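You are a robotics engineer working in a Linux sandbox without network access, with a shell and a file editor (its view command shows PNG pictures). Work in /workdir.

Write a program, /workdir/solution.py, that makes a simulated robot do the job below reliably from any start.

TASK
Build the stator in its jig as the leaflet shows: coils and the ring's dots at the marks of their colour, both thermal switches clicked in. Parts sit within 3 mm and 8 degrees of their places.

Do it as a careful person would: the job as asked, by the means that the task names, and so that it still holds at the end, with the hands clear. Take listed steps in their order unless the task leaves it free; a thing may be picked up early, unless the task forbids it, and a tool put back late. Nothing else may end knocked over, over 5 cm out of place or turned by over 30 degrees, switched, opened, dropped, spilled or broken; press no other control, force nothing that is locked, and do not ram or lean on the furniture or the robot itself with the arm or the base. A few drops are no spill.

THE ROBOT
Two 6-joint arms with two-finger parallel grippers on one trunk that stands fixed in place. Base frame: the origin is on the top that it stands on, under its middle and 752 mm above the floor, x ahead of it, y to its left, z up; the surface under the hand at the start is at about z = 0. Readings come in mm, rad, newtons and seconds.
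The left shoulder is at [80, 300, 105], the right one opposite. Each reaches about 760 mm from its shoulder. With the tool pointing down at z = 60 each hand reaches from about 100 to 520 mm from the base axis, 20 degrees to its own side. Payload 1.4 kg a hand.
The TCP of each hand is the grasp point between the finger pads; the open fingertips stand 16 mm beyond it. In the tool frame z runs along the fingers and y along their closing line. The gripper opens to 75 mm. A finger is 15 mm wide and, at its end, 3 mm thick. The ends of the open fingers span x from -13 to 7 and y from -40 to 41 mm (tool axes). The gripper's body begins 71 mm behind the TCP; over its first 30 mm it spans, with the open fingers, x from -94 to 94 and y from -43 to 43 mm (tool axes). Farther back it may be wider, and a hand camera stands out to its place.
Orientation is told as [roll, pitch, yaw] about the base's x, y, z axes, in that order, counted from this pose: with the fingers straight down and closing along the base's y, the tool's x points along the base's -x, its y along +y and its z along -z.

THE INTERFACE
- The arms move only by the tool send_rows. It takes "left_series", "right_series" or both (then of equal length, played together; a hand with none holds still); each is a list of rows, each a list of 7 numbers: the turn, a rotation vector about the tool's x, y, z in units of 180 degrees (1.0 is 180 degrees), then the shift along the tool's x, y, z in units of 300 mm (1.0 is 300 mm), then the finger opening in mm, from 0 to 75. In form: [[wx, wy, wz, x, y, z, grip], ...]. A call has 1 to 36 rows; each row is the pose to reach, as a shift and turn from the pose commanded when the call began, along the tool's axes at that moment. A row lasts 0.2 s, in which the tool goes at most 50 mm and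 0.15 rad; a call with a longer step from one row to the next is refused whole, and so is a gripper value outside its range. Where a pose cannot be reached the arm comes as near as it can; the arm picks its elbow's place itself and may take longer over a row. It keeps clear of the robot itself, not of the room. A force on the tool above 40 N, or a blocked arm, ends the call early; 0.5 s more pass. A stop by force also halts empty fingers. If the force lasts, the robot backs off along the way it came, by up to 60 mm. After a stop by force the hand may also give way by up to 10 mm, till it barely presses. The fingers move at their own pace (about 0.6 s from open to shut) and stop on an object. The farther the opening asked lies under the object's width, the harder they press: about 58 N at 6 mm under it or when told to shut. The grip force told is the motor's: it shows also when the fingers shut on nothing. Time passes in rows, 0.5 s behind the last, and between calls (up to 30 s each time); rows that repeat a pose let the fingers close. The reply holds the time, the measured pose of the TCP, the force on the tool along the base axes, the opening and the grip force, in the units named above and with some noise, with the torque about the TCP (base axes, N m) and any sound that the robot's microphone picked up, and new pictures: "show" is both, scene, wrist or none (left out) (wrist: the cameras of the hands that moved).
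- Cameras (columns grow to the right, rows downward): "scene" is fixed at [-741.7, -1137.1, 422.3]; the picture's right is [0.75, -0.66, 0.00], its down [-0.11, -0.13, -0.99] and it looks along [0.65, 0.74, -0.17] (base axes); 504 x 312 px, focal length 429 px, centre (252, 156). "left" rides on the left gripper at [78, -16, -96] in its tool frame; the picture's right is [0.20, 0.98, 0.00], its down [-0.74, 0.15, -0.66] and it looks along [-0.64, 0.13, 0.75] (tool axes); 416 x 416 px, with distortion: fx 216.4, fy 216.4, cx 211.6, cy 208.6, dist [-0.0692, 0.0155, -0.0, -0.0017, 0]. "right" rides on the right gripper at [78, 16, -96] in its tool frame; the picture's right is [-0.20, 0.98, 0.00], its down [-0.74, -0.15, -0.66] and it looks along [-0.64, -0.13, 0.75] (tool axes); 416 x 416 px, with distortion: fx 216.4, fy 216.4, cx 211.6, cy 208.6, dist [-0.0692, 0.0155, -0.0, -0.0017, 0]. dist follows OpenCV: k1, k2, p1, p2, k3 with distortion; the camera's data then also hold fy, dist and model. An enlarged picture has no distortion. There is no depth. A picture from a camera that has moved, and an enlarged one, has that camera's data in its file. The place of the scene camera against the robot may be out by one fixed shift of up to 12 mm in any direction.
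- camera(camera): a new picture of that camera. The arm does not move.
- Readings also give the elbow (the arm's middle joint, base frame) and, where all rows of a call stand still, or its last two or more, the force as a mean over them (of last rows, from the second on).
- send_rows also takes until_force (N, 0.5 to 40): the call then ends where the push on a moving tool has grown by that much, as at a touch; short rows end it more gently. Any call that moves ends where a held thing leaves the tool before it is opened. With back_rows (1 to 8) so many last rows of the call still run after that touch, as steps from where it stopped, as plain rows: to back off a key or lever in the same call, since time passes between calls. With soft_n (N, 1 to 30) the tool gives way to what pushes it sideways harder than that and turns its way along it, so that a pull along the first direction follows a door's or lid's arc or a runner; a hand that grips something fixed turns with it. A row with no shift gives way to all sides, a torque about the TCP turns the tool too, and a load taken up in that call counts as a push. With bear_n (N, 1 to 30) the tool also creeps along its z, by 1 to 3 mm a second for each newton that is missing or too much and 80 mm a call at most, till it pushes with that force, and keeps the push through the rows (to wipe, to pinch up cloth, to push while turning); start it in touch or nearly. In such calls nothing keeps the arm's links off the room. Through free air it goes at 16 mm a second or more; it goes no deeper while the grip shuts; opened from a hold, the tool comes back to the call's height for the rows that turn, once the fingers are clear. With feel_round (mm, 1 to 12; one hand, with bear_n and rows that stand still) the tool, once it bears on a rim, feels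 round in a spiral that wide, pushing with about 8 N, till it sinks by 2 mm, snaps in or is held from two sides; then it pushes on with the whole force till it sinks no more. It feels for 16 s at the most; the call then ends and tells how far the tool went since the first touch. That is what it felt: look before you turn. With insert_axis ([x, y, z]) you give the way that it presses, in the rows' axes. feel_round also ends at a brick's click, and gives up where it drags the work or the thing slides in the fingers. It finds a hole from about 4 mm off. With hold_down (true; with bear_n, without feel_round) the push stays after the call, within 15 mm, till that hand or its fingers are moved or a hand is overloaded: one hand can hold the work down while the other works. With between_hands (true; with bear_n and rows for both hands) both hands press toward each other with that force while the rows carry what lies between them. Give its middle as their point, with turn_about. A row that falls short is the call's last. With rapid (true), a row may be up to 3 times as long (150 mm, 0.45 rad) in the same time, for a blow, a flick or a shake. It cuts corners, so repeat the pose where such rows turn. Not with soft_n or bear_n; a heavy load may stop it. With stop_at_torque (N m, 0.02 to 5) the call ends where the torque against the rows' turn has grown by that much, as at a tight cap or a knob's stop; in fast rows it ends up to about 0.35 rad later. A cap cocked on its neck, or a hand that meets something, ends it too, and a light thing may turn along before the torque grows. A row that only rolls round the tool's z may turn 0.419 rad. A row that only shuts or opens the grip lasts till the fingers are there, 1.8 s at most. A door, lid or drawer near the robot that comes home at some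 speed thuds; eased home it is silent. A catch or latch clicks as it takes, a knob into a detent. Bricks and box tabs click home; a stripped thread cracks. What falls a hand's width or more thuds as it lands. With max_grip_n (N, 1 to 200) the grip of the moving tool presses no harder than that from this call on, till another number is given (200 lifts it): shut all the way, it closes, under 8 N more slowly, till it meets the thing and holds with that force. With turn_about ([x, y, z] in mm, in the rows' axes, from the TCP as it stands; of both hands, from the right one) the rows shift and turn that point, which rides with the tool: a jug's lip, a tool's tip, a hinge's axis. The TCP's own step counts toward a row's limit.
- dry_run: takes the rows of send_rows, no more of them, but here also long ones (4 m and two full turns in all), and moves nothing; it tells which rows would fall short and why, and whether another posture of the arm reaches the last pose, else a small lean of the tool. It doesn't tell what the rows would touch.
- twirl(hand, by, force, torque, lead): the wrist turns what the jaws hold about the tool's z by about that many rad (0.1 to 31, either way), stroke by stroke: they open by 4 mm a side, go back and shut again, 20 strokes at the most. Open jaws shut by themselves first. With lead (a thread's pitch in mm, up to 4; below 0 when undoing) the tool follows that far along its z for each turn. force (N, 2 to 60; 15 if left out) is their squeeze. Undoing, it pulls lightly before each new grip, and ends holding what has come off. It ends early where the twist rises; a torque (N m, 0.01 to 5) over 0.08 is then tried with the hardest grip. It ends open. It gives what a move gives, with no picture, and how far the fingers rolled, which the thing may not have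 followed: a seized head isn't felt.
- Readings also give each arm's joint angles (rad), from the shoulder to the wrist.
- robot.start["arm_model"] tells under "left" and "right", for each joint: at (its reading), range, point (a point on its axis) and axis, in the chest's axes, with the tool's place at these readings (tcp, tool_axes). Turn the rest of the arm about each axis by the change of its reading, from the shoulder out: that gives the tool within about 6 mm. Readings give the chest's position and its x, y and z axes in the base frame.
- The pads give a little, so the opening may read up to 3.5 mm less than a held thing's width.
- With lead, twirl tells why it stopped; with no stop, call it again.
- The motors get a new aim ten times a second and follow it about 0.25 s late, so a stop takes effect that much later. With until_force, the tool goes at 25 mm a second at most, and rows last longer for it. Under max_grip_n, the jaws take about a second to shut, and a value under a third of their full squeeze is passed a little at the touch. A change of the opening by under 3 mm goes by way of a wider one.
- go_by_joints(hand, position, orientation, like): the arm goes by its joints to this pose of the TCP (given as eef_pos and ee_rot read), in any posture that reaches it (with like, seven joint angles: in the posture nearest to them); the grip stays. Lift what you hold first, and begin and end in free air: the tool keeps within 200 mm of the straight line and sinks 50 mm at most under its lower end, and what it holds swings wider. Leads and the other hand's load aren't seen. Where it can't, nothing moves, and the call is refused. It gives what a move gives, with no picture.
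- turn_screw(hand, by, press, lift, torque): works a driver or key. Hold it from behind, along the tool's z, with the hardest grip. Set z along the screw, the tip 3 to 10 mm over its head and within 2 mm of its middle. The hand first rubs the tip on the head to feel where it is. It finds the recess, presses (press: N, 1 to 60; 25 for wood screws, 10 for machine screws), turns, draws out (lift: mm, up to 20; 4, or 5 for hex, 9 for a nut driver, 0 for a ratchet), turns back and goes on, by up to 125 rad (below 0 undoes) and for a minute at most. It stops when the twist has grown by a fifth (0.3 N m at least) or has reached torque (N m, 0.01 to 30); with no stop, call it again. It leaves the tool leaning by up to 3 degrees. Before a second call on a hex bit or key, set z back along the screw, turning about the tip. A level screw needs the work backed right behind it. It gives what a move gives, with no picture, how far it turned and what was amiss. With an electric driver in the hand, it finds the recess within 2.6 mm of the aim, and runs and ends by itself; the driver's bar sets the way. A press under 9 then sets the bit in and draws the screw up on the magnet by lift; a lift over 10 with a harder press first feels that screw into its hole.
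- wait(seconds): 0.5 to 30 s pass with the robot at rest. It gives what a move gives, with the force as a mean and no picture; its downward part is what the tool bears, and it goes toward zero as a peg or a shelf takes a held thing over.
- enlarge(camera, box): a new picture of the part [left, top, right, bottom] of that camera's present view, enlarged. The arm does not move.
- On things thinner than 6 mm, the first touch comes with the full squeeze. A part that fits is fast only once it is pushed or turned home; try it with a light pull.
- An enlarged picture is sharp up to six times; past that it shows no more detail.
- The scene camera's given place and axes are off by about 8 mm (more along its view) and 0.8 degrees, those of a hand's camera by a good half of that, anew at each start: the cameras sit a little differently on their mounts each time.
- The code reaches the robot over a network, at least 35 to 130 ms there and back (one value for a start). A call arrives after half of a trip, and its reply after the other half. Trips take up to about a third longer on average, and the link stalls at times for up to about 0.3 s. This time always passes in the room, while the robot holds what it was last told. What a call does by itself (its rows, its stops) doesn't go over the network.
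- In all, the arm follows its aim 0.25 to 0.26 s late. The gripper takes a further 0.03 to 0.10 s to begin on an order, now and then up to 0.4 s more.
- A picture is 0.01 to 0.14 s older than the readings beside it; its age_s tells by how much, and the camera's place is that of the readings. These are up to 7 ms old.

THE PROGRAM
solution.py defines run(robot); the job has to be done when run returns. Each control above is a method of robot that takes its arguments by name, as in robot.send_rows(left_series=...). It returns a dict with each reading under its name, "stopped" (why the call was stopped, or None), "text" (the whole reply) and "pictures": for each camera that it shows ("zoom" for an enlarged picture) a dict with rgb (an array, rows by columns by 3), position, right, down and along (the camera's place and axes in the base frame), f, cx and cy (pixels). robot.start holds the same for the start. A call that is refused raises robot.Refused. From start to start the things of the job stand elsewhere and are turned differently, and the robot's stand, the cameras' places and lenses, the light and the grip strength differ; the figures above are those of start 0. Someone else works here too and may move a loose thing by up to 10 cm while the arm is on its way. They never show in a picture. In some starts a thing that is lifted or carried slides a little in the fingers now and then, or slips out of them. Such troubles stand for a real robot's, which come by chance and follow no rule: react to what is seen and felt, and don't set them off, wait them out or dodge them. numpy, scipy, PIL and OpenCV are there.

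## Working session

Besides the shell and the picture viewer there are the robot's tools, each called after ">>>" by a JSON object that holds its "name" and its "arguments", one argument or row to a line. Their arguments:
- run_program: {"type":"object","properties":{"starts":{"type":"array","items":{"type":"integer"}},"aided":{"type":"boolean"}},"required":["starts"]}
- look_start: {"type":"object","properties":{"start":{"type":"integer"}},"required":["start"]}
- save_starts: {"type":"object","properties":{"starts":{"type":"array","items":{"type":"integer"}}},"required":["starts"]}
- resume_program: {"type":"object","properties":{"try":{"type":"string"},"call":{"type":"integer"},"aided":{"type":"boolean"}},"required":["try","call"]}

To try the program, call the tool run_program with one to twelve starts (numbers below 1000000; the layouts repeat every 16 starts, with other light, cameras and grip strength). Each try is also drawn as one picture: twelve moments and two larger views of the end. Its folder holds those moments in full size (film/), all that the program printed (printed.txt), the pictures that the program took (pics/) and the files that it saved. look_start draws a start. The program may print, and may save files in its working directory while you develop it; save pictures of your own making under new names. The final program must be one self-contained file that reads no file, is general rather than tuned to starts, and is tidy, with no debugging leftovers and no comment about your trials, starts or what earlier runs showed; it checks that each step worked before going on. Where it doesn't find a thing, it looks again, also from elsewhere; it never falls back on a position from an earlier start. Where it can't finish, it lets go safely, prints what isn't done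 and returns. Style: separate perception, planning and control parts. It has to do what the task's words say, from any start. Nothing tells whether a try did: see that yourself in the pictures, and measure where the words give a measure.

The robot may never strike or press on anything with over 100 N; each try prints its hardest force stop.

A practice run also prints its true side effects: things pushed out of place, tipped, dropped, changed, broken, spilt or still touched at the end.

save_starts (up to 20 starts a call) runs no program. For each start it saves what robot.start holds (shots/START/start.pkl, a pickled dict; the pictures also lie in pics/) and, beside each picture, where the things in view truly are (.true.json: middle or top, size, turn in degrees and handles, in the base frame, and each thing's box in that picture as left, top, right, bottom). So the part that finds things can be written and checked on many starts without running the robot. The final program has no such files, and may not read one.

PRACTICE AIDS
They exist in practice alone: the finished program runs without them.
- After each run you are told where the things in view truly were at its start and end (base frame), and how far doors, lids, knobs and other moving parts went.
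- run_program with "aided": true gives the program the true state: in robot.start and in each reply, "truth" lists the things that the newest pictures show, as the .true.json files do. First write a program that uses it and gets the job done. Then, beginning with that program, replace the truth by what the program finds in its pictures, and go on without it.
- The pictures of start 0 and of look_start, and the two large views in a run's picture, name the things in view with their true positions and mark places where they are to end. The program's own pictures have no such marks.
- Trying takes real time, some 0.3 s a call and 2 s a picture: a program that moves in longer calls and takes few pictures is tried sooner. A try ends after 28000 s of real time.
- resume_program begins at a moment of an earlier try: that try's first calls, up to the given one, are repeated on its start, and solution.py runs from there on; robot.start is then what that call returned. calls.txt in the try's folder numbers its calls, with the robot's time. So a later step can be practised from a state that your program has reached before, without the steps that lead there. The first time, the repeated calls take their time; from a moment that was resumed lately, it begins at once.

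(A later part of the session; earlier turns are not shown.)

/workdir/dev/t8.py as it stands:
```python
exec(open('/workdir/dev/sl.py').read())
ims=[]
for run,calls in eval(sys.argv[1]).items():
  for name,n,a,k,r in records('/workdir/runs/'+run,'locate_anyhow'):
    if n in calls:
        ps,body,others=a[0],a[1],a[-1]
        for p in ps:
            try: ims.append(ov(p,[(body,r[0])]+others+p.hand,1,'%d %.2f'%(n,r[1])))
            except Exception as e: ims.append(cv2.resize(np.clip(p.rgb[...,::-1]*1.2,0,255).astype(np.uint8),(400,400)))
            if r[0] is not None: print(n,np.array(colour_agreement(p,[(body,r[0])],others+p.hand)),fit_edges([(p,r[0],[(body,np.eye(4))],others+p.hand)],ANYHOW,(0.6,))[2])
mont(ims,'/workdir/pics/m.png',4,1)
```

```bash
cd /workdir; cat > dev/g.sh <<'E'
# summary of a run from the first drop on
awk '/OWN DROP|left the tool|left the fingers/{f=1} f' runs/$1/out.txt | grep -E "^==|OWN|examine|^[a-z]+:|^ width|down|touched|again|GIVEN|^#" | grep -v "own drop" | sed 's/array//g;s/np.float64//g' | tr -s ' ' | cut -c1-150
E
sh dev/g.sh 043_start96 | awk '!/examine/ || $6>0.2 || $7>0.2 || n++<400' | head -120
```

```text
OWN DROP wedge 37 44 [367.78 -45.1 115. ]
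 examine wedge [405.52 -6.44 14. ] 0.98 (([406.27, -4.01, 10.32]), ([-0., -1., -0.]), (-60.44154027318348)) 308
== wedge left 21.63 False 0 [406.27 -4.01 10.32] [-0.17 -0. -0.98] 24.2 308
 touched [-0.55 0.19 -0.47 -0.13 0.07 0.08]
OWN DROP wedge 43 51 [437.9 140.45 85.77]
 examine wedge [429.86 143.32 12. ] 0.39 (([438.07, 140.23, 2.98]), ([-0.18, 0.98, -0. ]), (-108.77093262804155)) 329
 examine wedge [ 369.31 -232.92 19.44] 0.0 (([ 396.5 , -213.63, 33.08]), ([-0., -0., 1.]), (-1.414241242386943)) 346
 examine wedge [-94.63 131.9 12. ] 0.0 (([-132.72, 112.99, 2.55]), ([ 0.11, -0.99, -0.06]), (143.8399188628932)) 363
 examine wedge [-64.99 -97.83 12. ] 0.0 (([-54.05, -58.48, 40.54]), ([0. , 0.01, 1. ]), (89.26982782388909)) 368
 examine wedge [-185.48 264.62 12. ] 0.0 (([-214.16, 242.32, -5.01]), ([ 0.2 , -0.96, 0.19]), (-129.99566153656926)) 373
 examine wedge [ 371.99 -213. 22.41] 0.02 (([ 423.09, -202.23, 44.59]), ([-0.79, 0.38, 0.49]), (149.64883267553725)) 387
 examine wedge [-56.61 115.8 12. ] 0.0 (([-106.61, 128.69, 25.85]), ([ 0.01, -0.99, -0.11]), (137.0281764084265)) 395
 examine wedge [ -95.3 -137.53 12. ] 0.0 (([ -93.19, -127.6 , 13.55]), ([-0.11, -0.99, 0.12]), (36.48463447854653)) 400
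 examine wedge [-143.92 97.47 12. ] 0.0 (([-144.7 , 105.33, 2.38]), ([ 0.11, -0.94, -0.33]), (-80.00328944180781)) 407
 examine wedge [ -68.71 -164.14 12. ] 0.0 (([ -79.91, -145.18, 7.59]), ([-0.18, -0.98, 0.02]), (-2.2571509594253976)) 412
 examine wedge [-161.39 -47. 12. ] 0.0 (([-170.9 , -71.31, -1.03]), ([-0.02, -1. , -0.07]), (98.09101236211569)) 416
 examine wedge [ -72.71 -232.75 12. ] 0.0 (([ -78.22, -278.51, 16.73]), ([-0.14, -0.99, -0.01]), (177.516779470136)) 422
 examine wedge [409.07 139.84 12. ] 0.63 (([438.85, 141.34, 3.14]), ([-0.03, -1. , 0. ]), (71.51716054855518)) 428
== wedge right 1.21 True 0 [ 392.02 -285.6 32.68] [ 0. -0. -1.] 4.6 428
OWN DROP wedge 27 41 [ 379.79 -101.16 114.33]
 examine wedge [390.47 -99.88 12. ] 0.98 (([ 380.44, -100.98, 28.75]), ([ 0., -0., 1.]), (141.42218275164427)) 448
 examine wedge [ 407.89 -143.07 24.47] 0.06 (([ 394.47, -129.27, 46.04]), ([-0.08, 0.48, 0.87]), (-2.2070218085576507)) 452
 examine wedge [ 372.83 -225.75 22.93] 0.0 (([ 394.61, -214.21, 35.13]), ([-0. , 0.01, 1. ]), (-2.085154330733142)) 456
 examine wedge [ 428.81 -179.16 12. ] 0.0 (([ 398.37, -143.92, 21.63]), ([-1. , -0.03, 0.02]), (146.00396474348378)) 467
 examine wedge [ 430.55 -149.24 12. ] 0.25 (([ 399.23, -139.35, 39.96]), ([-0.9 , -0.11, -0.41]), (28.998623613481335)) 473
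 examine wedge [161.73 -85.9 21.81] 0.0 (([ 165.96, -116.63, -3. ]), ([-1. , -0.01, -0.03]), (3.2061929692825615)) 479
 examine wedge [ 157.35 -128.18 21.82] 0.0 (([ 154.77, -106.24, 19.39]), ([-0.98, 0.08, 0.17]), (-178.7039646301242)) 483
 examine wedge [ 50.71 -204.14 12. ] 0.0 (([ -58.94, -239.62, 10.32]), ([-0.91, 0.41, -0.01]), (12.60460631478829)) 487
 examine wedge [ -93.98 -135.62 12. ] 0.0 (([ -77.8 , -125.53, 20.23]), ([ 0.15, -0.87, 0.46]), (-178.58336217297622)) 510
 examine wedge [ 368.66 -251.22 18.69] 0.0 (([ 384.69, -213.51, 28.7 ]), ([0., 0., 1.]), (48.0)) 518
 examine wedge [ 410.45 -113.32 12. ] 0.12 (([ 400.52, -131.4 , 33.21]), ([ 0.08, -0.26, -0.96]), (-3.3945890298729737)) 526
 examine wedge [-64.74 -97.66 12. ] 0.0 (([-52.92, -61.25, 40.59]), ([0.03, 0.04, 1. ]), (86.04217530133502)) 536
 examine wedge [-95.4 129.88 12. ] 0.0 (([-134.67, 130.35, 18.18]), ([-0.09, -0.99, 0.09]), (-55.08446696858042)) 541
 examine wedge [-177.97 252.67 12. ] 0.0 (([-185.09, 250.8 , 3.34]), ([ 0.1 , -0.99, 0.12]), (-84.74809306307709)) 545
 examine wedge [-41.58 476.42 12. ] 0.11 (([-54.45, 521.18, 6.72]), ([0.65, 0.76, 0.01]), (178.32379200957405)) 552
 examine wedge [-46.27 419.6 12. ] 0.0 (([-62.25, 455.02, -0.74]), ([ 0.33, -0.91, 0.26]), (-178.7298556303143)) 558
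 examine wedge [-56.05 165.27 12. ] 0.0 (([-96.45, 156.86, 4.29]), ([ 0.11, -0.99, 0.03]), (-38.24686143648654)) 564
 examine wedge [-156.23 -101.51 12. ] 0.0 (([-133.05, -95.54, -1.75]), ([-0.18, -0.98, -0.11]), (13.847277843961656)) 569
 examine wedge [-57.78 205.38 12. ] 0.0 (([-102.35, 214.04, 7.18]), ([ 0.07, -1. , -0.06]), (-96.44805242276388)) 578
 examine wedge [ -69.27 -166.33 12. ] 0.0 (([ -82.33, -146.02, 3.09]), ([-0.36, -0.93, 0.01]), (-1.6620268157423812)) 591
 examine wedge [-149.7 76.83 12. ] 0.0 (([-189.4 , 82.15, -1.72]), ([-0.18, -0.98, 0.1 ]), (-104.85819658203604)) 596
 examine wedge [ -73.38 -226.55 12. ] 0.0 (([ -75.45, -269.18, 23.08]), ([ 0.01, -0.98, -0.18]), (172.55756882820555)) 603
wedge: it is nowhere to be seen
GIVEN UP wedge
== wedge right 1.21 True 0 [ 380.44 -100.98 28.75] [-0. -0. -1.] 4.6 607
# 636 done wedge 378 1319
== wedge right 2.15 True 0 [ 393.17 -249.62 32.65] [-0.17 -0. -0.98] 4.6 636
# 665 done wedge 387 1378
== wedge right 2.19 True 0 [ 394.33 -213.64 32.63] [-0.17 -0. -0.98] 4.6 665
# 692 done wedge 392 1427
== wedge right 2.71 True 0 [ 396.11 -177.13 33.06] [-0.17 -0. -0.98] 4.6 692
# 718 done wedge 395 1471
== wedge left 18.9 False 0 [438.85 141.34 3.14] [-0.57 -0.03 -0.82] 24.2 718
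 touched [ 0.35 0.38 0.94 0.04 0.18 -0.01]
 down [ 0.17 0.45 1.68 -0.04 -0.22 -0.14]
== wedge left 1.25 True 0 [200. 100. 28.7] [ 0. 0. -1.] 4.6 739
# 768 done wedge 410 1571
== ring right 1.19 True 0 [ 185.97 -116.79 11.81] [-0.17 -0. -0.98] 14.8 768
OWN DROP ring 16 27 [252.93 -41.46 114.77]
 examine ring [229.8 -99.61 14. ] 0.0 (([ 212.46, -114.62, 7.57]), ([-0. , -0.11, 0.99]), (110.57418105664905)) 787
 examine ring [276.33 -17.24 115.04] 0.0 (([328.83, 44.8 , 12. ]), ([0., 0., 1.]), (119.99999999999999)) 791
 examine ring [ 206.83 -113.27 14. ] 0.21 (([ 213.39, -114.87, 10.17]), ([-0., -0., 1.]), (1.9775590228866466)) 799
 examine ring [ 184.17 -114.52 14. ] 0.27 (([ 213.42, -115.28, 12.1 ]), ([-0., -0., 1.]), (100.81631452995792)) 841
ring: it is nowhere to be seen
GIVEN UP ring
```

```bash
cd /workdir && sh dev/g.sh 043_start101 | grep -v " 0.0 " | head -60; python3 dev/t8.py "{'043_start96':[329,428,787,799],'043_start101':[i for i in range(600,640)]}" >/dev/null; python3 -c "
import cv2;im=cv2.imread('/workdir/pics/m.png');cv2.imwrite('/workdir/pics/m.png',cv2.resize(im,None,fx=.8,fy=.8,interpolation=cv2.INTER_AREA))"
```

```text
OWN DROP wedge 45 45 [338.98 64.74 109.09]
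 examine wedge [349.87 -1.73 12. ] 0.93 (([352.69, -1.68, 8.72]), ([-0.23, -0.96, -0.13]), (-122.66334015644478)) 302
== wedge right 20.49 False 0 [352.69 -1.68 8.72] [-0.13 -0.23 -0.96] 24.2 302
 touched [ 1.36 -2.73 -0.04 0.51 0.26 -0.2 ]
OWN DROP wedge 27 56 [320.88 -59.56 87.26]
 examine wedge [319.04 -60.95 12. ] 0.84 (([323.5 , -56.44, 2.14]), ([ 0., -1., -0.]), (-14.699353632448318)) 324
== wedge right 1.5 True 0 [ 383.89 -225.91 32.72] [ 0. -0. -1.] 4.6 324
OWN DROP wedge 37 42 [346.09 29.97 115.88]
 examine wedge [353.95 -52.29 12. ] 0.84 (([358.29, -49.7 , 4.95]), ([-0.32, -0.95, 0.01]), (163.77669194913932)) 344
== wedge right 1.52 True 0 [ 384.01 -189.91 32.69] [ 0. -0. -1.] 4.6 344
# 372 done wedge 135 693
== wedge right 2.66 True 0 [ 385. -155.79 32.83] [-0.17 -0. -0.98] 4.6 372
# 410 done wedge 147 773
== wedge right 2.96 True 0 [ 385.49 -119.9 32.54] [-0.34 -0. -0.94] 4.6 410
# 437 done wedge 156 829
== wedge right 2.92 True 0 [385.7 -83.92 32.49] [ 0. -0. -1.] 4.6 437
# 468 done wedge 162 884
== wedge left 19.89 False 0 [323.75 -56.15 2.62] [-0. 0. -1.] 24.2 468
 touched [ 0.81 -0.25 -0.22 -0.06 0.34 -0.09]
 down [ 0.93 -0.96 1.69 0.07 0.03 -0.14]
== wedge left 14.78 True 20 [320. 240. 2.34] [-0.57 0. -0.82] 24.2 489
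 touched [-0.3 -1.51 0.86 0.2 -0.12 0.13]
wedge: stopped in row 17 (left hand): the held thing left the tool; the commanded pose is now the measured one
 examine wedge [282.35 326.55 12. ] 0.76 (([285.75, 329.34, 2.91]), ([ 0.04, -1. , -0.02]), (-8.891097898089413)) 507
== wedge left 15.57 True 20 [285.75 329.34 2.91] [ 0.52 -0.04 -0.85] 24.2 507
 touched [ 1.43 -0.04 1.16 -0.46 -0.07 0.04]
# 539 done wedge 219 1069
== rescue wedge right [358.29 -49.7 4.95] [-0.08 -0.01 -1. ] 57.4 [-0. 0. 0. -0. -0. 0.] 539
 down [-4.89 -1.23 0.38 0.04 -0.47 0.54]
== wedge left 14.69 True 20 [180. 80. 2.34] [-0.64 0. -0.77] 24.2 563
 touched [-0.86 -0.55 1.34 0.05 0. 0.1 ]
# 593 done wedge 264 1227
== ring left 0.62 True 0 [194.55 -24.49 11.94] [ 0. -0. -1.] 22.8 593
OWN DROP ring 32 46 [282.69 50.88 94.27]
ring: it is nowhere to be seen
GIVEN UP ring
```

View /workdir/pics/m.png

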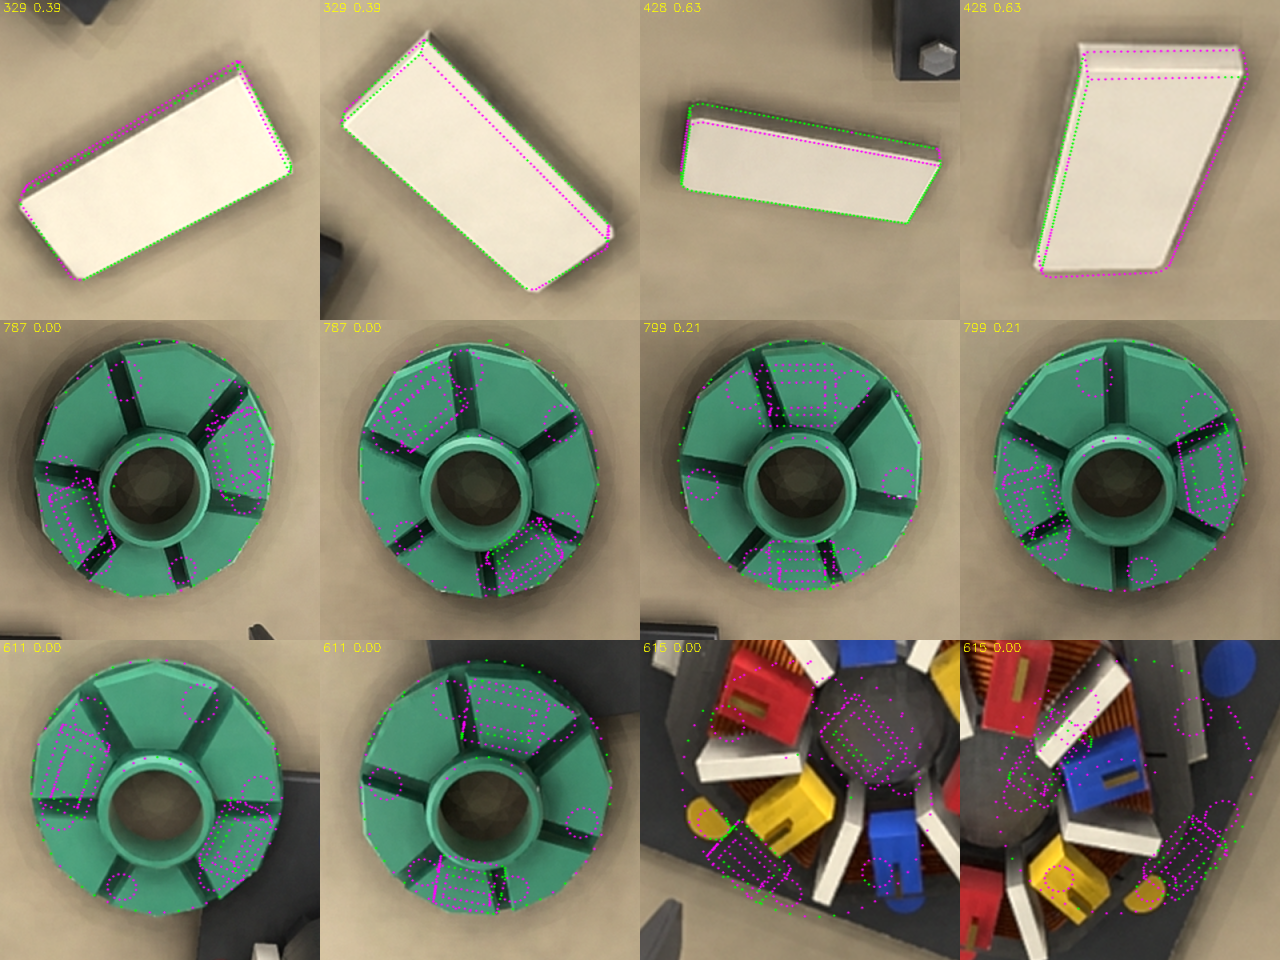

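```bash
cd /workdir && sh dev/g.sh 043_start109 | grep -v " 0.0 " ; echo; sh dev/g.sh 043_start99 | grep -v " 0.0 "
```

```text
OWN DROP wedge 29 44 [ 371.43 -100.09 114.68]
 examine wedge [388.87 -48.18 12. ] 0.82 (([390.78, -47.21, 9.51]), ([ 0.02, -0.97, 0.22]), (1.1514170029833848)) 326
== wedge right 1.3 True 0 [ 388.02 -270.28 32.89] [ 0. -0. -1.] 4.6 326
OWN DROP wedge 39 42 [337.25 -0.72 115.83]
 examine wedge [331.32 -33.11 14. ] 0.87 (([334.89, -32.96, 10.25]), ([ 0., -1., -0.]), (87.09046703526059)) 346
== rescue wedge right [334.89 -32.96 10.25] [-0.24 -0. -0.97] 57.4 [-0. 0. 0. 0. 0. 0.] 346
 touched [ 0.77 0.07 0.25 -0.18 -0.08 0.18]
OWN DROP wedge 21 25 [303.76 -93.67 86.78]
 examine wedge [298.57 -96.22 12. ] 0.65 (([303.25, -94.43, 3.7 ]), ([ 0.29, -0.96, 0.02]), (35.78167186096276)) 368
== wedge right 1.31 True 0 [ 387.67 -234.28 32.85] [ 0. -0. -1.] 4.6 368
# 394 done wedge 170 769
== wedge right 2.03 True 0 [ 387.33 -198.28 32.82] [-0.17 -0. -0.98] 4.6 394
# 421 done wedge 179 827
== wedge right 2.03 True 0 [ 385.39 -163.27 32.65] [-0.17 -0. -0.98] 4.6 421
# 447 done wedge 185 877
== wedge right 2.23 True 0 [ 385.27 -127.28 32.46] [-0.17 -0. -0.98] 4.6 447
# 478 done wedge 193 938
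== wedge right 17.47 True 20 [390.4 -47.98 7.61] [-0.62 -0.02 -0.79] 24.2 478
 touched [ 0.9 0.35 0.38 -0.25 -0.15 0.23]
# 505 done wedge 211 1005
== rescue wedge right [303.25 -94.43 3.7 ] [-0.05 0.02 -1. ] 57.4 [-0. -0. -0. -0. -0. -0.] 505
 again 0.21 [-0.71 0.68 -0.55 0.11 -0.36 0. ]
wedge: it is not where it was
 examine wedge [299.72 -96.12 12. ] 0.69 (([303.33, -94.71, 2.39]), ([ 0.09, -1. , 0. ]), (35.97231693444401)) 516
== wedge right 19.65 False 0 [303.33 -94.71 2.39] [ 0. 0.09 -1. ] 24.2 516
 touched [ 0.66 1.13 -0.01 -0.17 0.24 -0.05]
 down [-0.44 -0.44 -1.34 -0.1 -0.16 0.11]
== wedge right 15.1 True 20 [ 260. -160. 2.34] [ 0.57 -0. -0.82] 24.2 536
 touched [-0.27 1.15 0.28 0.02 -0.04 -0.08]
# 563 done wedge 285 1213
== ring left 0.75 True 0 [ 160.59 -104.52 11.62] [ 0. -0. -1.] 22.8 563
OWN DROP ring 8 18 [199.44 -82.65 93.9 ]
 examine ring [196.55 -76.17 14. ] 0.76 (([199.07, -81.71, 11.45]), ([-0., -0., 1.]), (55.31365784933689)) 582
== ring left 0.71 True 0 [199.07 -81.71 11.45] [-0. -0. -1.] 22.8 582
# 608 done ring 297 1289
== switch right 1.33 True 0 [ 475.81 -344.6 11.64] [-0.17 -0. -0.98] 7.9 608
OWN DROP switch 32 45 [381.74 -65.25 107.14]
 examine switch [336.1 -94.16 12. ] 0.88 (([328.45, -97.86, 8.83]), ([-1., 0., -0.]), (-151.98707909690665)) 629
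== switch right 5.88 False 0 [ 121.24 -252.67 10.89] [ 0.17 0. -0.98] 7.9 629
OWN DROP switch 11 35 [ 132.43 -241.65 113.24]
 examine switch [ 187.89 -238.05 12. ] 0.79 (([ 196.69, -237.78, 6.76]), ([-1., 0., 0.]), (-166.85499209556525)) 647
== switch left 14.33 True 0 [328.45 -97.86 8.83] [ 0.34 0. -0.94] 7.9 647
 width 0.0
switch: no grip
== switch right 14.92 True 0 [330.71 -98.94 10.4 ] [ 0.34 -0. -0.94] 7.9 664
 again 0.56 [ -0.04 -10.27 -4.83 16.91 0.03 -0.07]
switch: it has shifted
== switch right 15.75 False 0 [ 196.69 -237.78 6.76] [ 0. -0. -1.] 7.9 668
 down [-0.4 0.26 -1.53 0.01 0.17 0. ]
== switch left 12.77 True 0 [300. -80. 7.9] [ 0.57 0. -0.82] 7.9 687
# 725 done switch 331 1493
== switch left 16.27 False 0 [ 332.85 -113.44 10.45] [-0. 0. -1.] 7.9 725
 again 0.26 [ 0.11 -15.63 38.9 -132.96 -0.31 -0.07]
switch: it is not where it was
 examine switch [ 340.34 -110.48 12. ] 0.79 (([ 336.96, -116.52, 3.65]), ([ 0., -1., -0.]), (-76.45956609623416)) 735
== switch left 16.08 False 0 [ 336.96 -116.52 3.65] [-0. 0. -1.] 15.8 735
 touched [-1.46 2.16 -1.13 -0.07 0.02 0.29]
 down [ 0.19 -0.81 0.73 -0.12 0.26 -0.01]
== switch left 12.57 True 0 [300. -80. 3.95] [ 0.57 -0. -0.82] 15.8 757
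 touched [-0.14 0.89 1.03 0.06 0.18 -0.02]
# 785 done switch 349 1614
# 787 done ring 350 1615
# 789 done switch 350 1616
# 791 done switch 350 1618

OWN DROP wedge 25 40 [ 369.64 -132.96 110.61]
 examine wedge [ 382.89 -130.4 12. ] 0.91 (([ 369.63, -132.26, 28.95]), ([0., 0., 1.]), (145.60579844042482)) 335
== wedge right 1.12 True 0 [ 369.63 -132.26 28.95] [ 0. -0. -1.] 4.6 335
OWN DROP wedge 14 21 [351.76 -76.64 110.03]
 examine wedge [ 383.1 -112.3 12. ] 0.97 (([ 381.8 , -113.02, 12.54]), ([-1., 0., -0.]), (66.40671435501967)) 354
== wedge right 1.16 True 0 [ 391.2 -321.66 32.93] [ 0. -0. -1.] 4.6 354
OWN DROP wedge 26 42 [ 375.26 -146.72 111.61]
 examine wedge [ 371.29 -100.79 12. ] 0.93 (([361.27, -99.43, 11.3 ]), ([ 0.17, -0.96, 0.23]), (5.320363188622527)) 376
 examine wedge [ 394.35 -115.53 12. ] 0.85 (([ 389.38, -111.12, 6.53]), ([-0.29, -0.95, -0.08]), (-127.61969481380925)) 386
== wedge left 15.2 True 20 [361.27 -99.43 11.3 ] [-0.28 0.17 -0.94] 24.2 386
# 426 done wedge 157 781
== wedge right 1.2 True 0 [ 391.17 -249.66 32.9 ] [ 0. -0. -1.] 4.6 426
# 453 done wedge 167 842
== wedge right 1.83 True 0 [ 391.21 -357.66 32.95] [-0.17 -0. -0.98] 4.6 453
# 479 done wedge 174 888
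== wedge right 1.85 True 0 [ 391.47 -213.33 33.76] [-0.17 -0. -0.98] 4.6 479
# 515 done wedge 182 957
== wedge right 2.88 True 0 [ 391.93 -177.79 33.12] [-0.17 -0. -0.98] 4.6 515
# 541 done wedge 188 1007
== wedge right 20.7 False 0 [ 389.38 -111.12 6.53] [ 0.08 0.29 -0.95] 24.2 541
 touched [ 1.21 2.32 0.33 -0.39 0.25 -0.12]
 down [-0.97 -3.18 1.96 0.78 -0.29 0.18]
== wedge left 15.13 True 20 [200. 120. 2.34] [ 0.57 -0. -0.82] 24.2 561
 touched [-1.08 0.57 0.23 -0.17 -0.05 -0.15]
# 588 done wedge 233 1155
== ring right 0.92 True 0 [ 190.29 -115.12 11.65] [-0. 0. -1.] 22.8 588
OWN DROP ring 25 25 [321.41 -7.47 93.35]
 examine ring [332.74 -1.54 49.35] 0.82 (([322.45, -8.5 , 71.92]), ([ 0., -0., 1.]), (-89.76448867562323)) 607
# 609 done ring 276 1235
== switch right 1.15 True 0 [ 306.7 -162.45 11.39] [-0.17 -0. -0.98] 7.9 609
OWN DROP switch 21 29 [303.96 -67.72 113.14]
 examine switch [ 301.67 -167.28 12. ] 0.72 (([ 299.31, -163.94, 10.62]), ([-0., 0., 1.]), (69.22963181000684)) 627
== switch right 1.15 True 0 [ 299.31 -163.94 10.62] [-0.17 0. -0.98] 7.9 627
OWN DROP switch 12 18 [305.63 -91.25 113.33]
 examine switch [ 292.65 -123.22 12. ] 0.68 (([ 295.9 , -117.17, 3.54]), ([-0., -1., 0.]), (175.94562626893565)) 645
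== switch right 1.16 True 0 [ 271.54 -293.31 11.19] [-0.17 0. -0.98] 7.9 645
# 669 done switch 293 1334
== switch right 12.49 True 0 [ 295.9 -117.17 3.54] [ 0.57 0. -0.82] 15.8 669
 touched [ 0.06 -1.26 0.55 0.23 -0.06 0.02]
# 698 done switch 301 1392
# 700 done ring 302 1394
# 702 done switch 302 1396
# 704 done switch 303 1398
```

```bash
cd /workdir && wc -l src/*.py && cat src/a_geometry.py src/b_shapes.py
```

```text
   105 src/a_geometry.py
   206 src/b_shapes.py
   158 src/c_arm.py
   544 src/d_perception.py
   535 src/e_planning.py
   172 src/f_control.py
   644 src/g_job.py
  2364 total
"""Builds the stator in its jig: yoke, six coils, six wedges, link ring, two thermal switches.

Lengths are in mm, angles in rad, poses are 4 x 4 matrices. The world frame lies close to the
robot's base frame, with the bench top at z = 0. The file has these parts: geometry, shapes,
arm model, perception, planning, control, and the job itself.
"""
import contextlib
import copy
import functools
import itertools

import cv2
import numpy as np
from scipy.sparse.csgraph import dijkstra
from scipy.spatial import ConvexHull
from scipy.spatial.transform import Rotation

# ======================================================================================
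# Geometry
# ======================================================================================

X, Y, Z = np.eye(3)
DEG = np.pi / 180
DOWN = np.diag([-1.0, 1.0, -1.0])  # the tool's axes with the fingers straight down


def unit(v):
    return v / (np.linalg.norm(v, axis=-1, keepdims=True) + 1e-12)


def skew(a):
    return np.array([[0, -a[2], a[1]], [a[2], 0, -a[0]], [-a[1], a[0], 0]])


def spin(axis, angle):
    k = skew(axis)
    return np.eye(3) + np.sin(angle) * k + (1 - np.cos(angle)) * k @ k


def frame(rotation=np.eye(3), position=(0, 0, 0)):
    pose = np.eye(4)
    pose[:3, :3], pose[:3, 3] = rotation, position
    return pose


def shift(x=0.0, y=0.0, z=0.0):
    return frame(position=(x, y, z))


def turn(axis, angle, about=np.zeros(3)):
    rotation = spin(axis, angle)
    return frame(rotation, about - rotation @ about)


def inverse(pose):
    return frame(pose[:3, :3].T, -pose[:3, :3].T @ pose[:3, 3])


def apply(pose, points):
    return np.asarray(points) @ pose[:3, :3].T + pose[:3, 3]


def from_twist(twist):
    """Pose from a shift and a rotation vector."""
    return frame(Rotation.from_rotvec(twist[3:]).as_matrix(), twist[:3])


def to_twist(pose):
    return np.r_[pose[:3, 3], Rotation.from_matrix(pose[:3, :3]).as_rotvec()]


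def lever(pose, point):
    """Maps a small twist in the axes of a pose to the shift of a point and a turn, in world axes."""
    rotation = pose[:3, :3]
    return np.block([[rotation, -skew(point - pose[:3, 3]) @ rotation], [np.zeros((3, 3)), rotation]])


def heading(pose):
    return np.arctan2(pose[1, 0], pose[0, 0])


def apart(a, b):
    """Distance of two points seen from above."""
    return np.hypot(a[0] - b[0], a[1] - b[1])


def angle_between(a, b):
    return np.arccos(np.clip((np.sum(a[:3, :3] * b[:3, :3]) - 1) / 2, -1, 1))


def tipped(start, end):
    """The least rotation that takes one direction to another."""
    return Rotation.align_vectors([end], [start])[0].as_matrix()


def certainty(*spreads):
    """Information matrix of independent errors."""
    return np.diag(1 / np.square(np.array(spreads, float)))


def loosened(information, other):
    """The information that is left when the errors of another are added."""
    return np.linalg.inv(np.linalg.inv(information) + np.linalg.inv(other))


# ======================================================================================
# Shapes: every thing is a set of painted convex solids
# ======================================================================================

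PAINTS = {  # usual colour, and how far its tint strays (see tint)
    'bench': ((146, 132, 108), (.025, .025, .25)), 'plate': ((48, 48, 48), (.04, .04, .25)),
    'red': ((161, 41, 43), (.2, .08, .25)), 'yellow': ((194, 157, 36), (.05, .22, .22)),
    'blue': ((40, 66, 145), (.14, .12, .25)), 'white': ((190, 184, 168), (.03, .035, .3)),
    'steel': ((72, 71, 66), (.04, .04, .45)), 'iron': ((64, 61, 57), (.05, .05, .4)),
    'copper': ((94, 41, 13), (.15, .2, .3)), 'brass': ((110, 85, 35), (.2, .3, .4)),
    'green': ((58, 119, 94), (.15, .06, .35)), 'black': ((42, 43, 43), (.06, .06, .4)),
    'orange': ((185, 88, 40), (.08, .1, .2)), 'tin': ((101, 91, 74), (.04, .04, .25)),
    'finger': ((66, 66, 68), (.04, .04, .3))}
PAINT_NAMES = list(PAINTS)
ALBEDO, STRAY = np.array(list(PAINTS.values()), np.float32).transpose(1, 0, 2)
CREASED = np.isin(PAINT_NAMES, ('red', 'yellow', 'blue', 'white', 'iron', 'black', 'orange'))  # their folds show
COLOURS = ('red', 'yellow', 'blue')
PLATE_TOP = 8.0
MARK_RADIUS = 72.0
FINGERTIP = 14.0  # from the TCP to the end of the fingers


class Body:
    """Solids given as (corners, paint, spacing of the edge samples or 0 for none)."""

    def __init__(self, solids):
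        self.corners = np.vstack([corners for corners, _, _ in solids])
        self.centre = (self.corners.min(0) + self.corners.max(0)) / 2
        self.radius = np.linalg.norm(self.corners - self.centre, axis=1).max()
        self.solids, samples, outline = [], [], [self.corners]
        for corners, paint, spacing in solids:
            planes = ConvexHull(corners).equations
            planes = planes[np.unique(planes.round(5) + 0.0, axis=0, return_index=True)[1]]
            middle = corners.mean(0)
            self.solids.append((planes, PAINT_NAMES.index(paint), middle,
                                np.linalg.norm(corners - middle, axis=1).max()))
            if spacing:
                samples += self._edge_samples(corners, planes, spacing)
            outline += [sample[0] for sample in self._edge_samples(corners, planes, 2 * spacing or self.radius / 12)]
        self.outline = np.unique(np.vstack(outline).round(), axis=0, return_index=True)[1]
        self.outline = np.vstack(outline)[self.outline]
        samples = np.array(samples).reshape(-1, 4, 3)
        self.points, self.tangents, self.faces = samples[:, 0], samples[:, 1], samples[:, 2:]

    @staticmethod
    def _edge_samples(corners, planes, spacing):
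        on = abs(corners @ planes[:, :3].T + planes[:, 3]) < 2e-3
        is_decal = np.ptp(corners[:, 2]) < 0.2
        samples = []
        for i, j in zip(*np.nonzero(np.triu(on.astype(int) @ on.T == 2, 1))):
            edge = corners[j] - corners[i]
            length = np.linalg.norm(edge)
            if length < 0.8 or is_decal and corners[i, 2] < corners[:, 2].max():
                continue
            count = max(1, round(length / spacing))
            samples += [[corners[i] + edge * (k + 0.5) / count, edge / length, *planes[on[i] & on[j], :3]]
                        for k in range(count)]
        return samples

    def clearance(self, points, limit):
        """Lower bound of the distance from the points to the body, at most the limit."""
        points = points[np.linalg.norm(points - self.centre, axis=1) < self.radius + limit]
        if not len(points):
            return limit
        return min(limit, *((points @ planes[:, :3].T + planes[:, 3]).max(1).min() for planes, *_ in self.solids))


def prism(outline, bottom, top):
    return np.array([[x, y, z] for z in (bottom, top) for x, y in outline], float)


def box(x0, x1, y0, y1, z0, z1):
    return prism([(x0, y0), (x1, y0), (x1, y1), (x0, y1)], z0, z1)


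def taper(x0, half0, x1, half1, z0, z1):
    return prism([(x0, -half0), (x1, -half1), (x1, half1), (x0, half0)], z0, z1)


def circle(radius, count, x=0.0):
    angles = np.arange(count) * 2 * np.pi / count
    return np.c_[x + radius * np.cos(angles), radius * np.sin(angles)]


def turned(corners, degrees):
    return corners @ spin(Z, degrees * DEG).T


@functools.cache
def jig_body(marks):
    """Origin on the plate's top; mark k lies at k * 60 degrees."""
    solids = [(box(-81.1, 81.1, -81.1, 81.1, -PLATE_TOP, 0), 'plate', 0),
              (np.vstack([prism(circle(18.5, 24), 0, 33), prism(circle(16.5, 24), 33, 35)[24:]]), 'steel', 0)]
    for k, colour in enumerate(marks):
        solids += [(turned(prism(circle(7.5, 20, MARK_RADIUS), 0, 0.05), 60 * k), colour, 3),
                   (turned(box(44.7, 50.9, -5, 5, 0, 9), 60 * k + 30), 'iron', 0)]
    block = np.vstack([box(51.5, 60, -17, 17, 0, 17.5), box(53.5, 58, -15, 15, 17.5, 19.5)[4:]])
    return Body(solids + [(turned(block, angle), 'white', 0) for angle in (60, 180, 300)])


def yoke_body():
    """A hexagonal ring with a dovetail slot in the middle of each side."""
    slope, corner = np.tan(30 * DEG), (55 * np.cos(30 * DEG), 27.5)
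    back = [(46, -46 * slope), (corner[0], -corner[1]), (51, -21.7), (51, 21.7), corner, (46, 46 * slope)]
    cheeks = [[(40, s * 4.6), (46, s * 6.75), (46, s * 46 * slope), (40, s * 40 * slope)] for s in (1, -1)]
    return Body([(turned(prism(outline, 0, 28), 60 * k), 'iron', 3) for k in range(6) for outline in [back] + cheeks])


def coil_body(colour):
    """Origin under the tab, x toward the dovetail."""
    winding = np.vstack([taper(-5.95, 9.27, 10.4, 18.22, 3.1, 42.9), taper(-5.95, 6.17, 10.4, 15.12, 0, 46)])
    return Body([(winding, 'copper', 2), (box(11, 11.2, -17.37, 17.37, 4, 42.2), colour, 4),
                 (taper(11.2, 3.9, 17.4, 6.23, 9.4, 37.1), 'iron', 1.5),
                 (taper(-8.97, 7.6, -5.95, 9.27, 9.4, 37.1), 'iron', 2),
                 (box(-8.96, 8.96, -5.96, 5.96, 44.8, 57.7), colour, 1), (box(-1, 6.95, -0.9, 0.9, 57.7, 63), 'brass', 1.5)])


@functools.cache
def ring_body(marks):
    outer, inner = circle(41, 24), circle(15, 24)
    solids = [(prism([inner[k], outer[k], outer[k - 1], inner[k - 1]], 11, 16), 'green', 5) for k in range(24)]
    solids += [(turned(piece, 60 * k + 30), 'green', 0) for k in range(6)
               for piece in (taper(13.5, 7.8, 37.5, 21.6, 6, 11), taper(13.5, 7.8, 16, 9.2, 0, 6))]
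    solids += [(turned(prism(circle(5.23, 16, 33), 16, 16.05), 60 * k), c, 2) for k, c in enumerate(marks)]
    walls = [box(20.6, 23.63, -11.4, 11.4, 16, 24), box(32.37, 35.4, -11.4, 11.4, 16, 24),
             box(23.63, 32.37, 8.38, 11.4, 16, 24), box(23.63, 32.37, -11.4, -8.38, 16, 24)]
    return Body(solids + [(turned(wall, angle), 'black', 2) for angle in (90, 270) for wall in walls])


def finger_body(side):
    levels = [(FINGERTIP, -4.6, 6.75, -0.15, 2.86), (-11.8, -28, 6.9, 0.65, 7.15), (-55, -64.5, 6.6, 3.1, 25.25)]
    rings = [[(x, side * y, z) for x in (x0, x1) for y in (y0, y1)] for z, x0, x1, y0, y1 in levels]
    return Body([(np.array(a + b), 'finger', spacing) for a, b, spacing in zip(rings, rings[1:], (1.5, 3))])


YOKE = yoke_body()
COILS = {colour: coil_body(colour) for colour in COLOURS}
WEDGE = Body([(np.vstack([box(-12.1, 12.1, -2.34, 2.34, 2, 57.4), box(-10.6, 10.6, -2.34, 2.34, 0, 2)[:4]]), 'white', 1)])
SWITCH = Body([(box(-7.9, 7.9, -3.95, 3.95, 0, 12.7), 'tin', 2.5), (box(-7.9, 7.9, -3.95, 3.95, 12.7, 23.2), 'orange', 1)])
RACK = Body([(box(-19.9, 19.9, -125, 125, 0, 3.3), 'plate', 5), (box(-18.7, 18.7, -105, 105, 3.3, 18.6), 'plate', 5)])
RACK_SLOTS = [shift(0, 36 * k - 90, 4) for k in range(6)]
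FINGERS = {side: finger_body(side) for side in (1, -1)}
PALM = Body([(box(-93, 7, -62, 62, -101, -55), 'finger', 0)])
CAMERA_ARM = [(5, -150), (5, -110), (87, -84), (105, -112), (85, -142)]
WRIST = Body([(np.array([(x, y, z) for x, z in CAMERA_ARM for y in (-42, 42)], float), 'finger', 0),
              (box(-90, 7, -45, 45, -250, -101), 'finger', 0)])
MAST = Body([(prism(circle(50, 12), 0, 77), 'steel', 0),
             (np.vstack([prism(circle(20, 8, 10), 77, 77), prism(circle(20, 8, -162), 500, 500)]), 'steel', 0)])
PARKED_ARM = Body([(box(-65, 65, -50, 50, 60, 440), 'finger', 0), (box(65, 290, -70, 70, 125, 470), 'finger', 0)])


def hand_scene(tool, opening):
    """The hand as (body, pose) pairs, fingers first."""
    return [(body, tool @ shift(y=side * opening / 2)) for side, body in FINGERS.items()] + [(PALM, tool)]


def hand_bulk(tool, opening):
    return hand_scene(tool, opening) + [(WRIST, tool)]


def gap(movers, others, limit):
    """Least distance between two lists of (body, pose) pairs, at most the limit."""
    for (a, pose_a), (b, pose_b) in itertools.product(movers, others):
        between = inverse(pose_b) @ pose_a
        if np.linalg.norm(apply(between, a.centre) - b.centre) < a.radius + b.radius + limit:
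            limit = b.clearance(apply(between, a.outline), limit)
            limit = a.clearance(apply(inverse(between), b.outline), limit)
    return limit


def lowest(scene):
    return min(apply(pose, body.corners)[:, 2].min() for body, pose in scene)


def highest(scene):
    return max(apply(pose, body.corners)[:, 2].max() for body, pose in scene)


def cast(scene, origin, rays):
    """Casts unit rays into a scene of (body, pose) pairs over the bench: range, paint, normal, index."""
    reach, paints = np.full(len(rays), 1e4), np.zeros(len(rays), int)
    normals, owners = np.tile(Z, (len(rays), 1)), np.full(len(rays), -1)

    def toward(directions, centre, radius):
        gap = centre @ centre - radius ** 2
        return directions @ centre > np.sqrt(gap) if gap > 0 else np.ones(len(directions), bool)

    for index, (body, pose) in enumerate(scene):
        start, local = (origin - pose[:3, 3]) @ pose[:3, :3], rays @ pose[:3, :3]
        near = np.nonzero(toward(local, body.centre - start, body.radius))[0]
        local = local[near]
        for planes, paint, middle, radius in body.solids if len(near) else ():
            aimed = toward(local, middle - start, radius)
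            if not aimed.any():
                continue
            slopes = local[aimed] @ planes[:, :3].T + 1e-12
            ranges = -(planes[:, :3] @ start + planes[:, 3]) / slopes
            entries = np.where(slopes < 0, ranges, -1e9)
            entry, chosen = entries.max(1), near[aimed]
            hit = (entry < np.where(slopes > 0, ranges, 1e9).min(1)) & (entry > 0) & (entry < reach[chosen])
            chosen = chosen[hit]
            reach[chosen], paints[chosen], owners[chosen] = entry[hit], paint, index
            normals[chosen] = planes[entries[hit].argmax(1), :3] @ pose[:3, :3].T
    return reach, paints, normals, owners
```

```bash
cd /workdir && cat src/c_arm.py
```

```text
# ======================================================================================
# Arm model: nominal kinematics, and the true arm as calibrated against the jig
# ======================================================================================

SIDES = {'left': 1.0, 'right': -1.0}
JOINT_LOW = np.array([-2.583, -1.535, 0.035, -1.535, 0.035, -2.059])
JOINT_HIGH = np.array([3.019, 2.059, 3.054, 1.535, 3.106, 2.059])
JOINT_REFERENCE = np.array([0, 0, 1, 1, 1, 0]) * np.pi / 2


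def shoulder(side):
    return np.array([60, 300 * SIDES[side], 105.0])


def chain(side, joints):
    """Nominal tool pose, and a point on each joint's axis and its direction."""
    sign, y = SIDES[side], 300 * SIDES[side]
    points = np.array([[60, y, 64], [80, y, 105], [80, y, 369], [325, y, 429], [325, y, 355], [325, y, 319.7]])
    axes = np.array([-sign * Z, Y, Y, Y, sign * X, sign * Z])
    motion = np.eye(4)
    for k, angle in enumerate(joints - JOINT_REFERENCE):
        step = turn(axes[k], angle, points[k])
        points[k], axes[k] = apply(motion, points[k]), motion[:3, :3] @ axes[k]
        motion = motion @ step
    return motion @ frame(DOWN, (281, y, 188.75)), points, axes


def forward(side, joints):
    return chain(side, joints)[0]


def backward(side, tool):
    """Nominal joint angles for a tool pose, or None beyond the reach."""
    sign = SIDES[side]
    wrist = apply(tool, (-44, 0, -166.25)) - shoulder(side)
    bearing = np.arctan2(wrist[1], wrist[0])
    local = spin(Z, -bearing) @ tool[:3, :3]
    sway, pitch = np.arcsin(np.clip(local[1, 2], -1, 1)), np.arctan2(-local[0, 2], -local[2, 2])
    across = (spin(Y, pitch) @ spin(X, sway)).T @ local[:, 0]
    out, up = np.hypot(wrist[0], wrist[1]) - 20 + 74 * np.sin(pitch), wrist[2] + 74 * np.cos(pitch)
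    upper, fore, span = 264.0, np.hypot(245, 60), np.hypot(out, up)
    if span > upper + fore - 1:
        return None
    bend = np.arccos(np.clip((span ** 2 - upper ** 2 - fore ** 2) / (2 * upper * fore), -1, 1))
    lift = np.arctan2(out, up) - np.arctan2(fore * np.sin(bend), upper + fore * np.cos(bend))
    elbow = bend + np.arctan2(60, 245)
    return np.array([(-sign * bearing - JOINT_LOW[0]) % (2 * np.pi) + JOINT_LOW[0], lift, elbow,
                     pitch + np.pi - lift - elbow, np.pi / 2 + sign * sway, sign * np.arctan2(-across[1], -across[0])])


def room(joints):
    """Distance to the nearest joint limit."""
    return -1.0 if joints is None else min((joints - JOINT_LOW).min(), (JOINT_HIGH - joints).min())


def self_gap(joints, opening):
    """How far hand and forearm, taken as balls, are from where the robot stops them short of its own body."""
    def from_rod(a, b):
        share = np.clip((centres - a) @ (b - a) / np.sum((b - a) ** 2), 0, 1)
        return np.linalg.norm(centres - a - share[:, None] * (b - a), axis=1) - radii

    tool, points, _ = chain('left', joints)  # the right arm is its mirror image
    balls = np.array([[0, opening / 2, -2, 25], [0, -opening / 2, -2, 25], [-6, 49, -62, 33], [-3, -50, -63, 30],
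                      [83, -19, -120, 30], [-45, 0, -74, 77], [-54, 0, -180, 48]])
    centres = np.vstack([apply(tool, balls[:, :3]), np.linspace(points[3], points[2], 6)])
    radii = np.r_[balls[:, 3], np.full(6, 54)]
    from_base = np.maximum(abs(abs(centres - (60, 0, 0)) - (0, 300, 0)) - (23, 89, 58), 0)
    return min((np.linalg.norm(from_base, axis=1) - radii).min(), from_rod(points[1], points[2])[:len(balls)].min() - 31,
               from_rod(np.zeros(3), 40 * Z).min() - 46, from_rod(42 * X, 500 * Z - 162 * X).min() - 17,
               from_rod(shoulder('right'), shoulder('right') + (-15, 5, 265)).min() - 40)


def gravity_torques(side, joints):
    tool, points, axes = chain(side, joints)
    centres = np.array([(points[1] + points[2]) / 2, (points[2] + points[3]) / 2, points[3], apply(tool, (-40, 0, -110))])
    weights = 9.81e-3 * np.array([1.47, 0.98, 0.8, 0.9]) * (np.array([1, 2, 3, 5]) >= np.arange(6)[:, None])
    moments = weights @ centres - weights.sum(1)[:, None] * points
    return (np.cross(moments, -Z) * axes).sum(1)


class ArmModel:
    """Where the camera and the fingers truly are at given joint readings.

    Five groups of six errors: base pose, joint zeros, sag per N m, play, and camera mount.
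    """
    EXPECTED = np.r_[0, 0, 0, 0, -0.9 * DEG, np.zeros(7), np.array([0, .045, .07, .33, .85, 0, -.175, -.03, -.012, -.02, -.06, -.05]) * DEG,
                     np.zeros(6)]
    SPREAD = np.r_[3, 3, 3, .015, .015, 1e-4, np.full(6, 0.04),
                   np.array([1e-3, .02, .03, .12, .2, .03, .025, .02, .01, .01, .02, .02]) * DEG, 1, 1, 1.5, .005, .005, .005]

    def __init__(self, side, nominal_mount):
        self.side, self.nominal_mount = side, nominal_mount
        self.mount = nominal_mount  # the camera in the frame of the fingers
        self.errors = self.EXPECTED.copy()

    def _base(self):
        pivot = shift(*shoulder(self.side))
        return pivot @ from_twist(self.errors[:6]) @ inverse(pivot)

    def _loads(self, joints, lead):
        return np.array([np.ones(6), gravity_torques(self.side, joints), np.tanh(400 * lead) * np.ones(6)])

    def _bend(self, joints, lead):
        return (self.errors[6:24].reshape(3, 6) * self._loads(joints, lead)).sum(0)

    def camera(self, joints, lead=0.0):
        """lead: how far the joints' commands lie ahead of their readings."""
        flange = self._base() @ forward(self.side, joints + self._bend(joints, lead))
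        return flange @ self.mount @ from_twist(self.errors[24:])

    def tool(self, joints, lead=0.0):
        return self.camera(joints, lead) @ inverse(self.mount)

    def joints(self, tool):
        """Joint readings that put the fingers at a true pose, or None beyond the reach."""
        flange = tool @ self.mount @ inverse(self.mount @ from_twist(self.errors[24:]))
        joints = backward(self.side, inverse(self._base()) @ flange)
        return None if joints is None else joints - self._bend(joints, 0.0)

    def sensitivity(self, joints, lead, point):
        """How a point that rides with the camera shifts and turns with each error."""
        base = self._base()
        _, points, axes = chain(self.side, joints + self._bend(joints, lead))
        points, axes = apply(base, points), axes @ base[:3, :3].T
        by_joint = np.c_[np.cross(axes, point - points), axes].T
        return np.hstack([lever(base @ shift(*shoulder(self.side)), point),
                          *(by_joint * load for load in self._loads(joints, lead)),
                          lever(self.camera(joints, lead), point)])


def calibrate(models, sightings, jig):
    """Fits both arms' errors and the jig's place to sightings of the jig; returns its pose.

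    A sighting is (side, joints, lead, jig pose in the camera's frame, information of that pose).
    """
    size = len(ArmModel.EXPECTED)
    columns = {side: slice(3 + k * size, 3 + (k + 1) * size) for k, side in enumerate(models)}
    prior = certainty(1e3, 1e3, 10, *np.tile(ArmModel.SPREAD, len(models)))
    for _ in range(4):
        normal = prior.copy()
        pull = prior @ np.r_[0, 0, 0, np.concatenate([model.EXPECTED - model.errors for model in models.values()])]
        for side, joints, lead, in_camera, information in sightings:
            seen = models[side].camera(joints, lead) @ in_camera
            misfit = to_twist(inverse(jig) @ seen)
            slope = np.zeros((6, len(pull)))
            slope[[0, 1, 5], [0, 1, 2]] = -1
            slope[:, columns[side]] = lever(jig, jig[:3, 3]).T @ models[side].sensitivity(joints, lead, seen[:3, 3])
            weight = np.linalg.inv(np.linalg.inv(information) + np.diag(np.square([.25, .25, .2, .0012, .0012, .001])))
            weight /= np.sqrt(1 + misfit @ weight @ misfit / 20)
            normal += slope.T @ weight @ slope
            pull -= slope.T @ weight @ misfit
        step = np.linalg.solve(normal, pull)
        jig = jig @ shift(step[0], step[1]) @ turn(Z, step[2])
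        for side, model in models.items():
            model.errors += step[columns[side]]
    return jig
```

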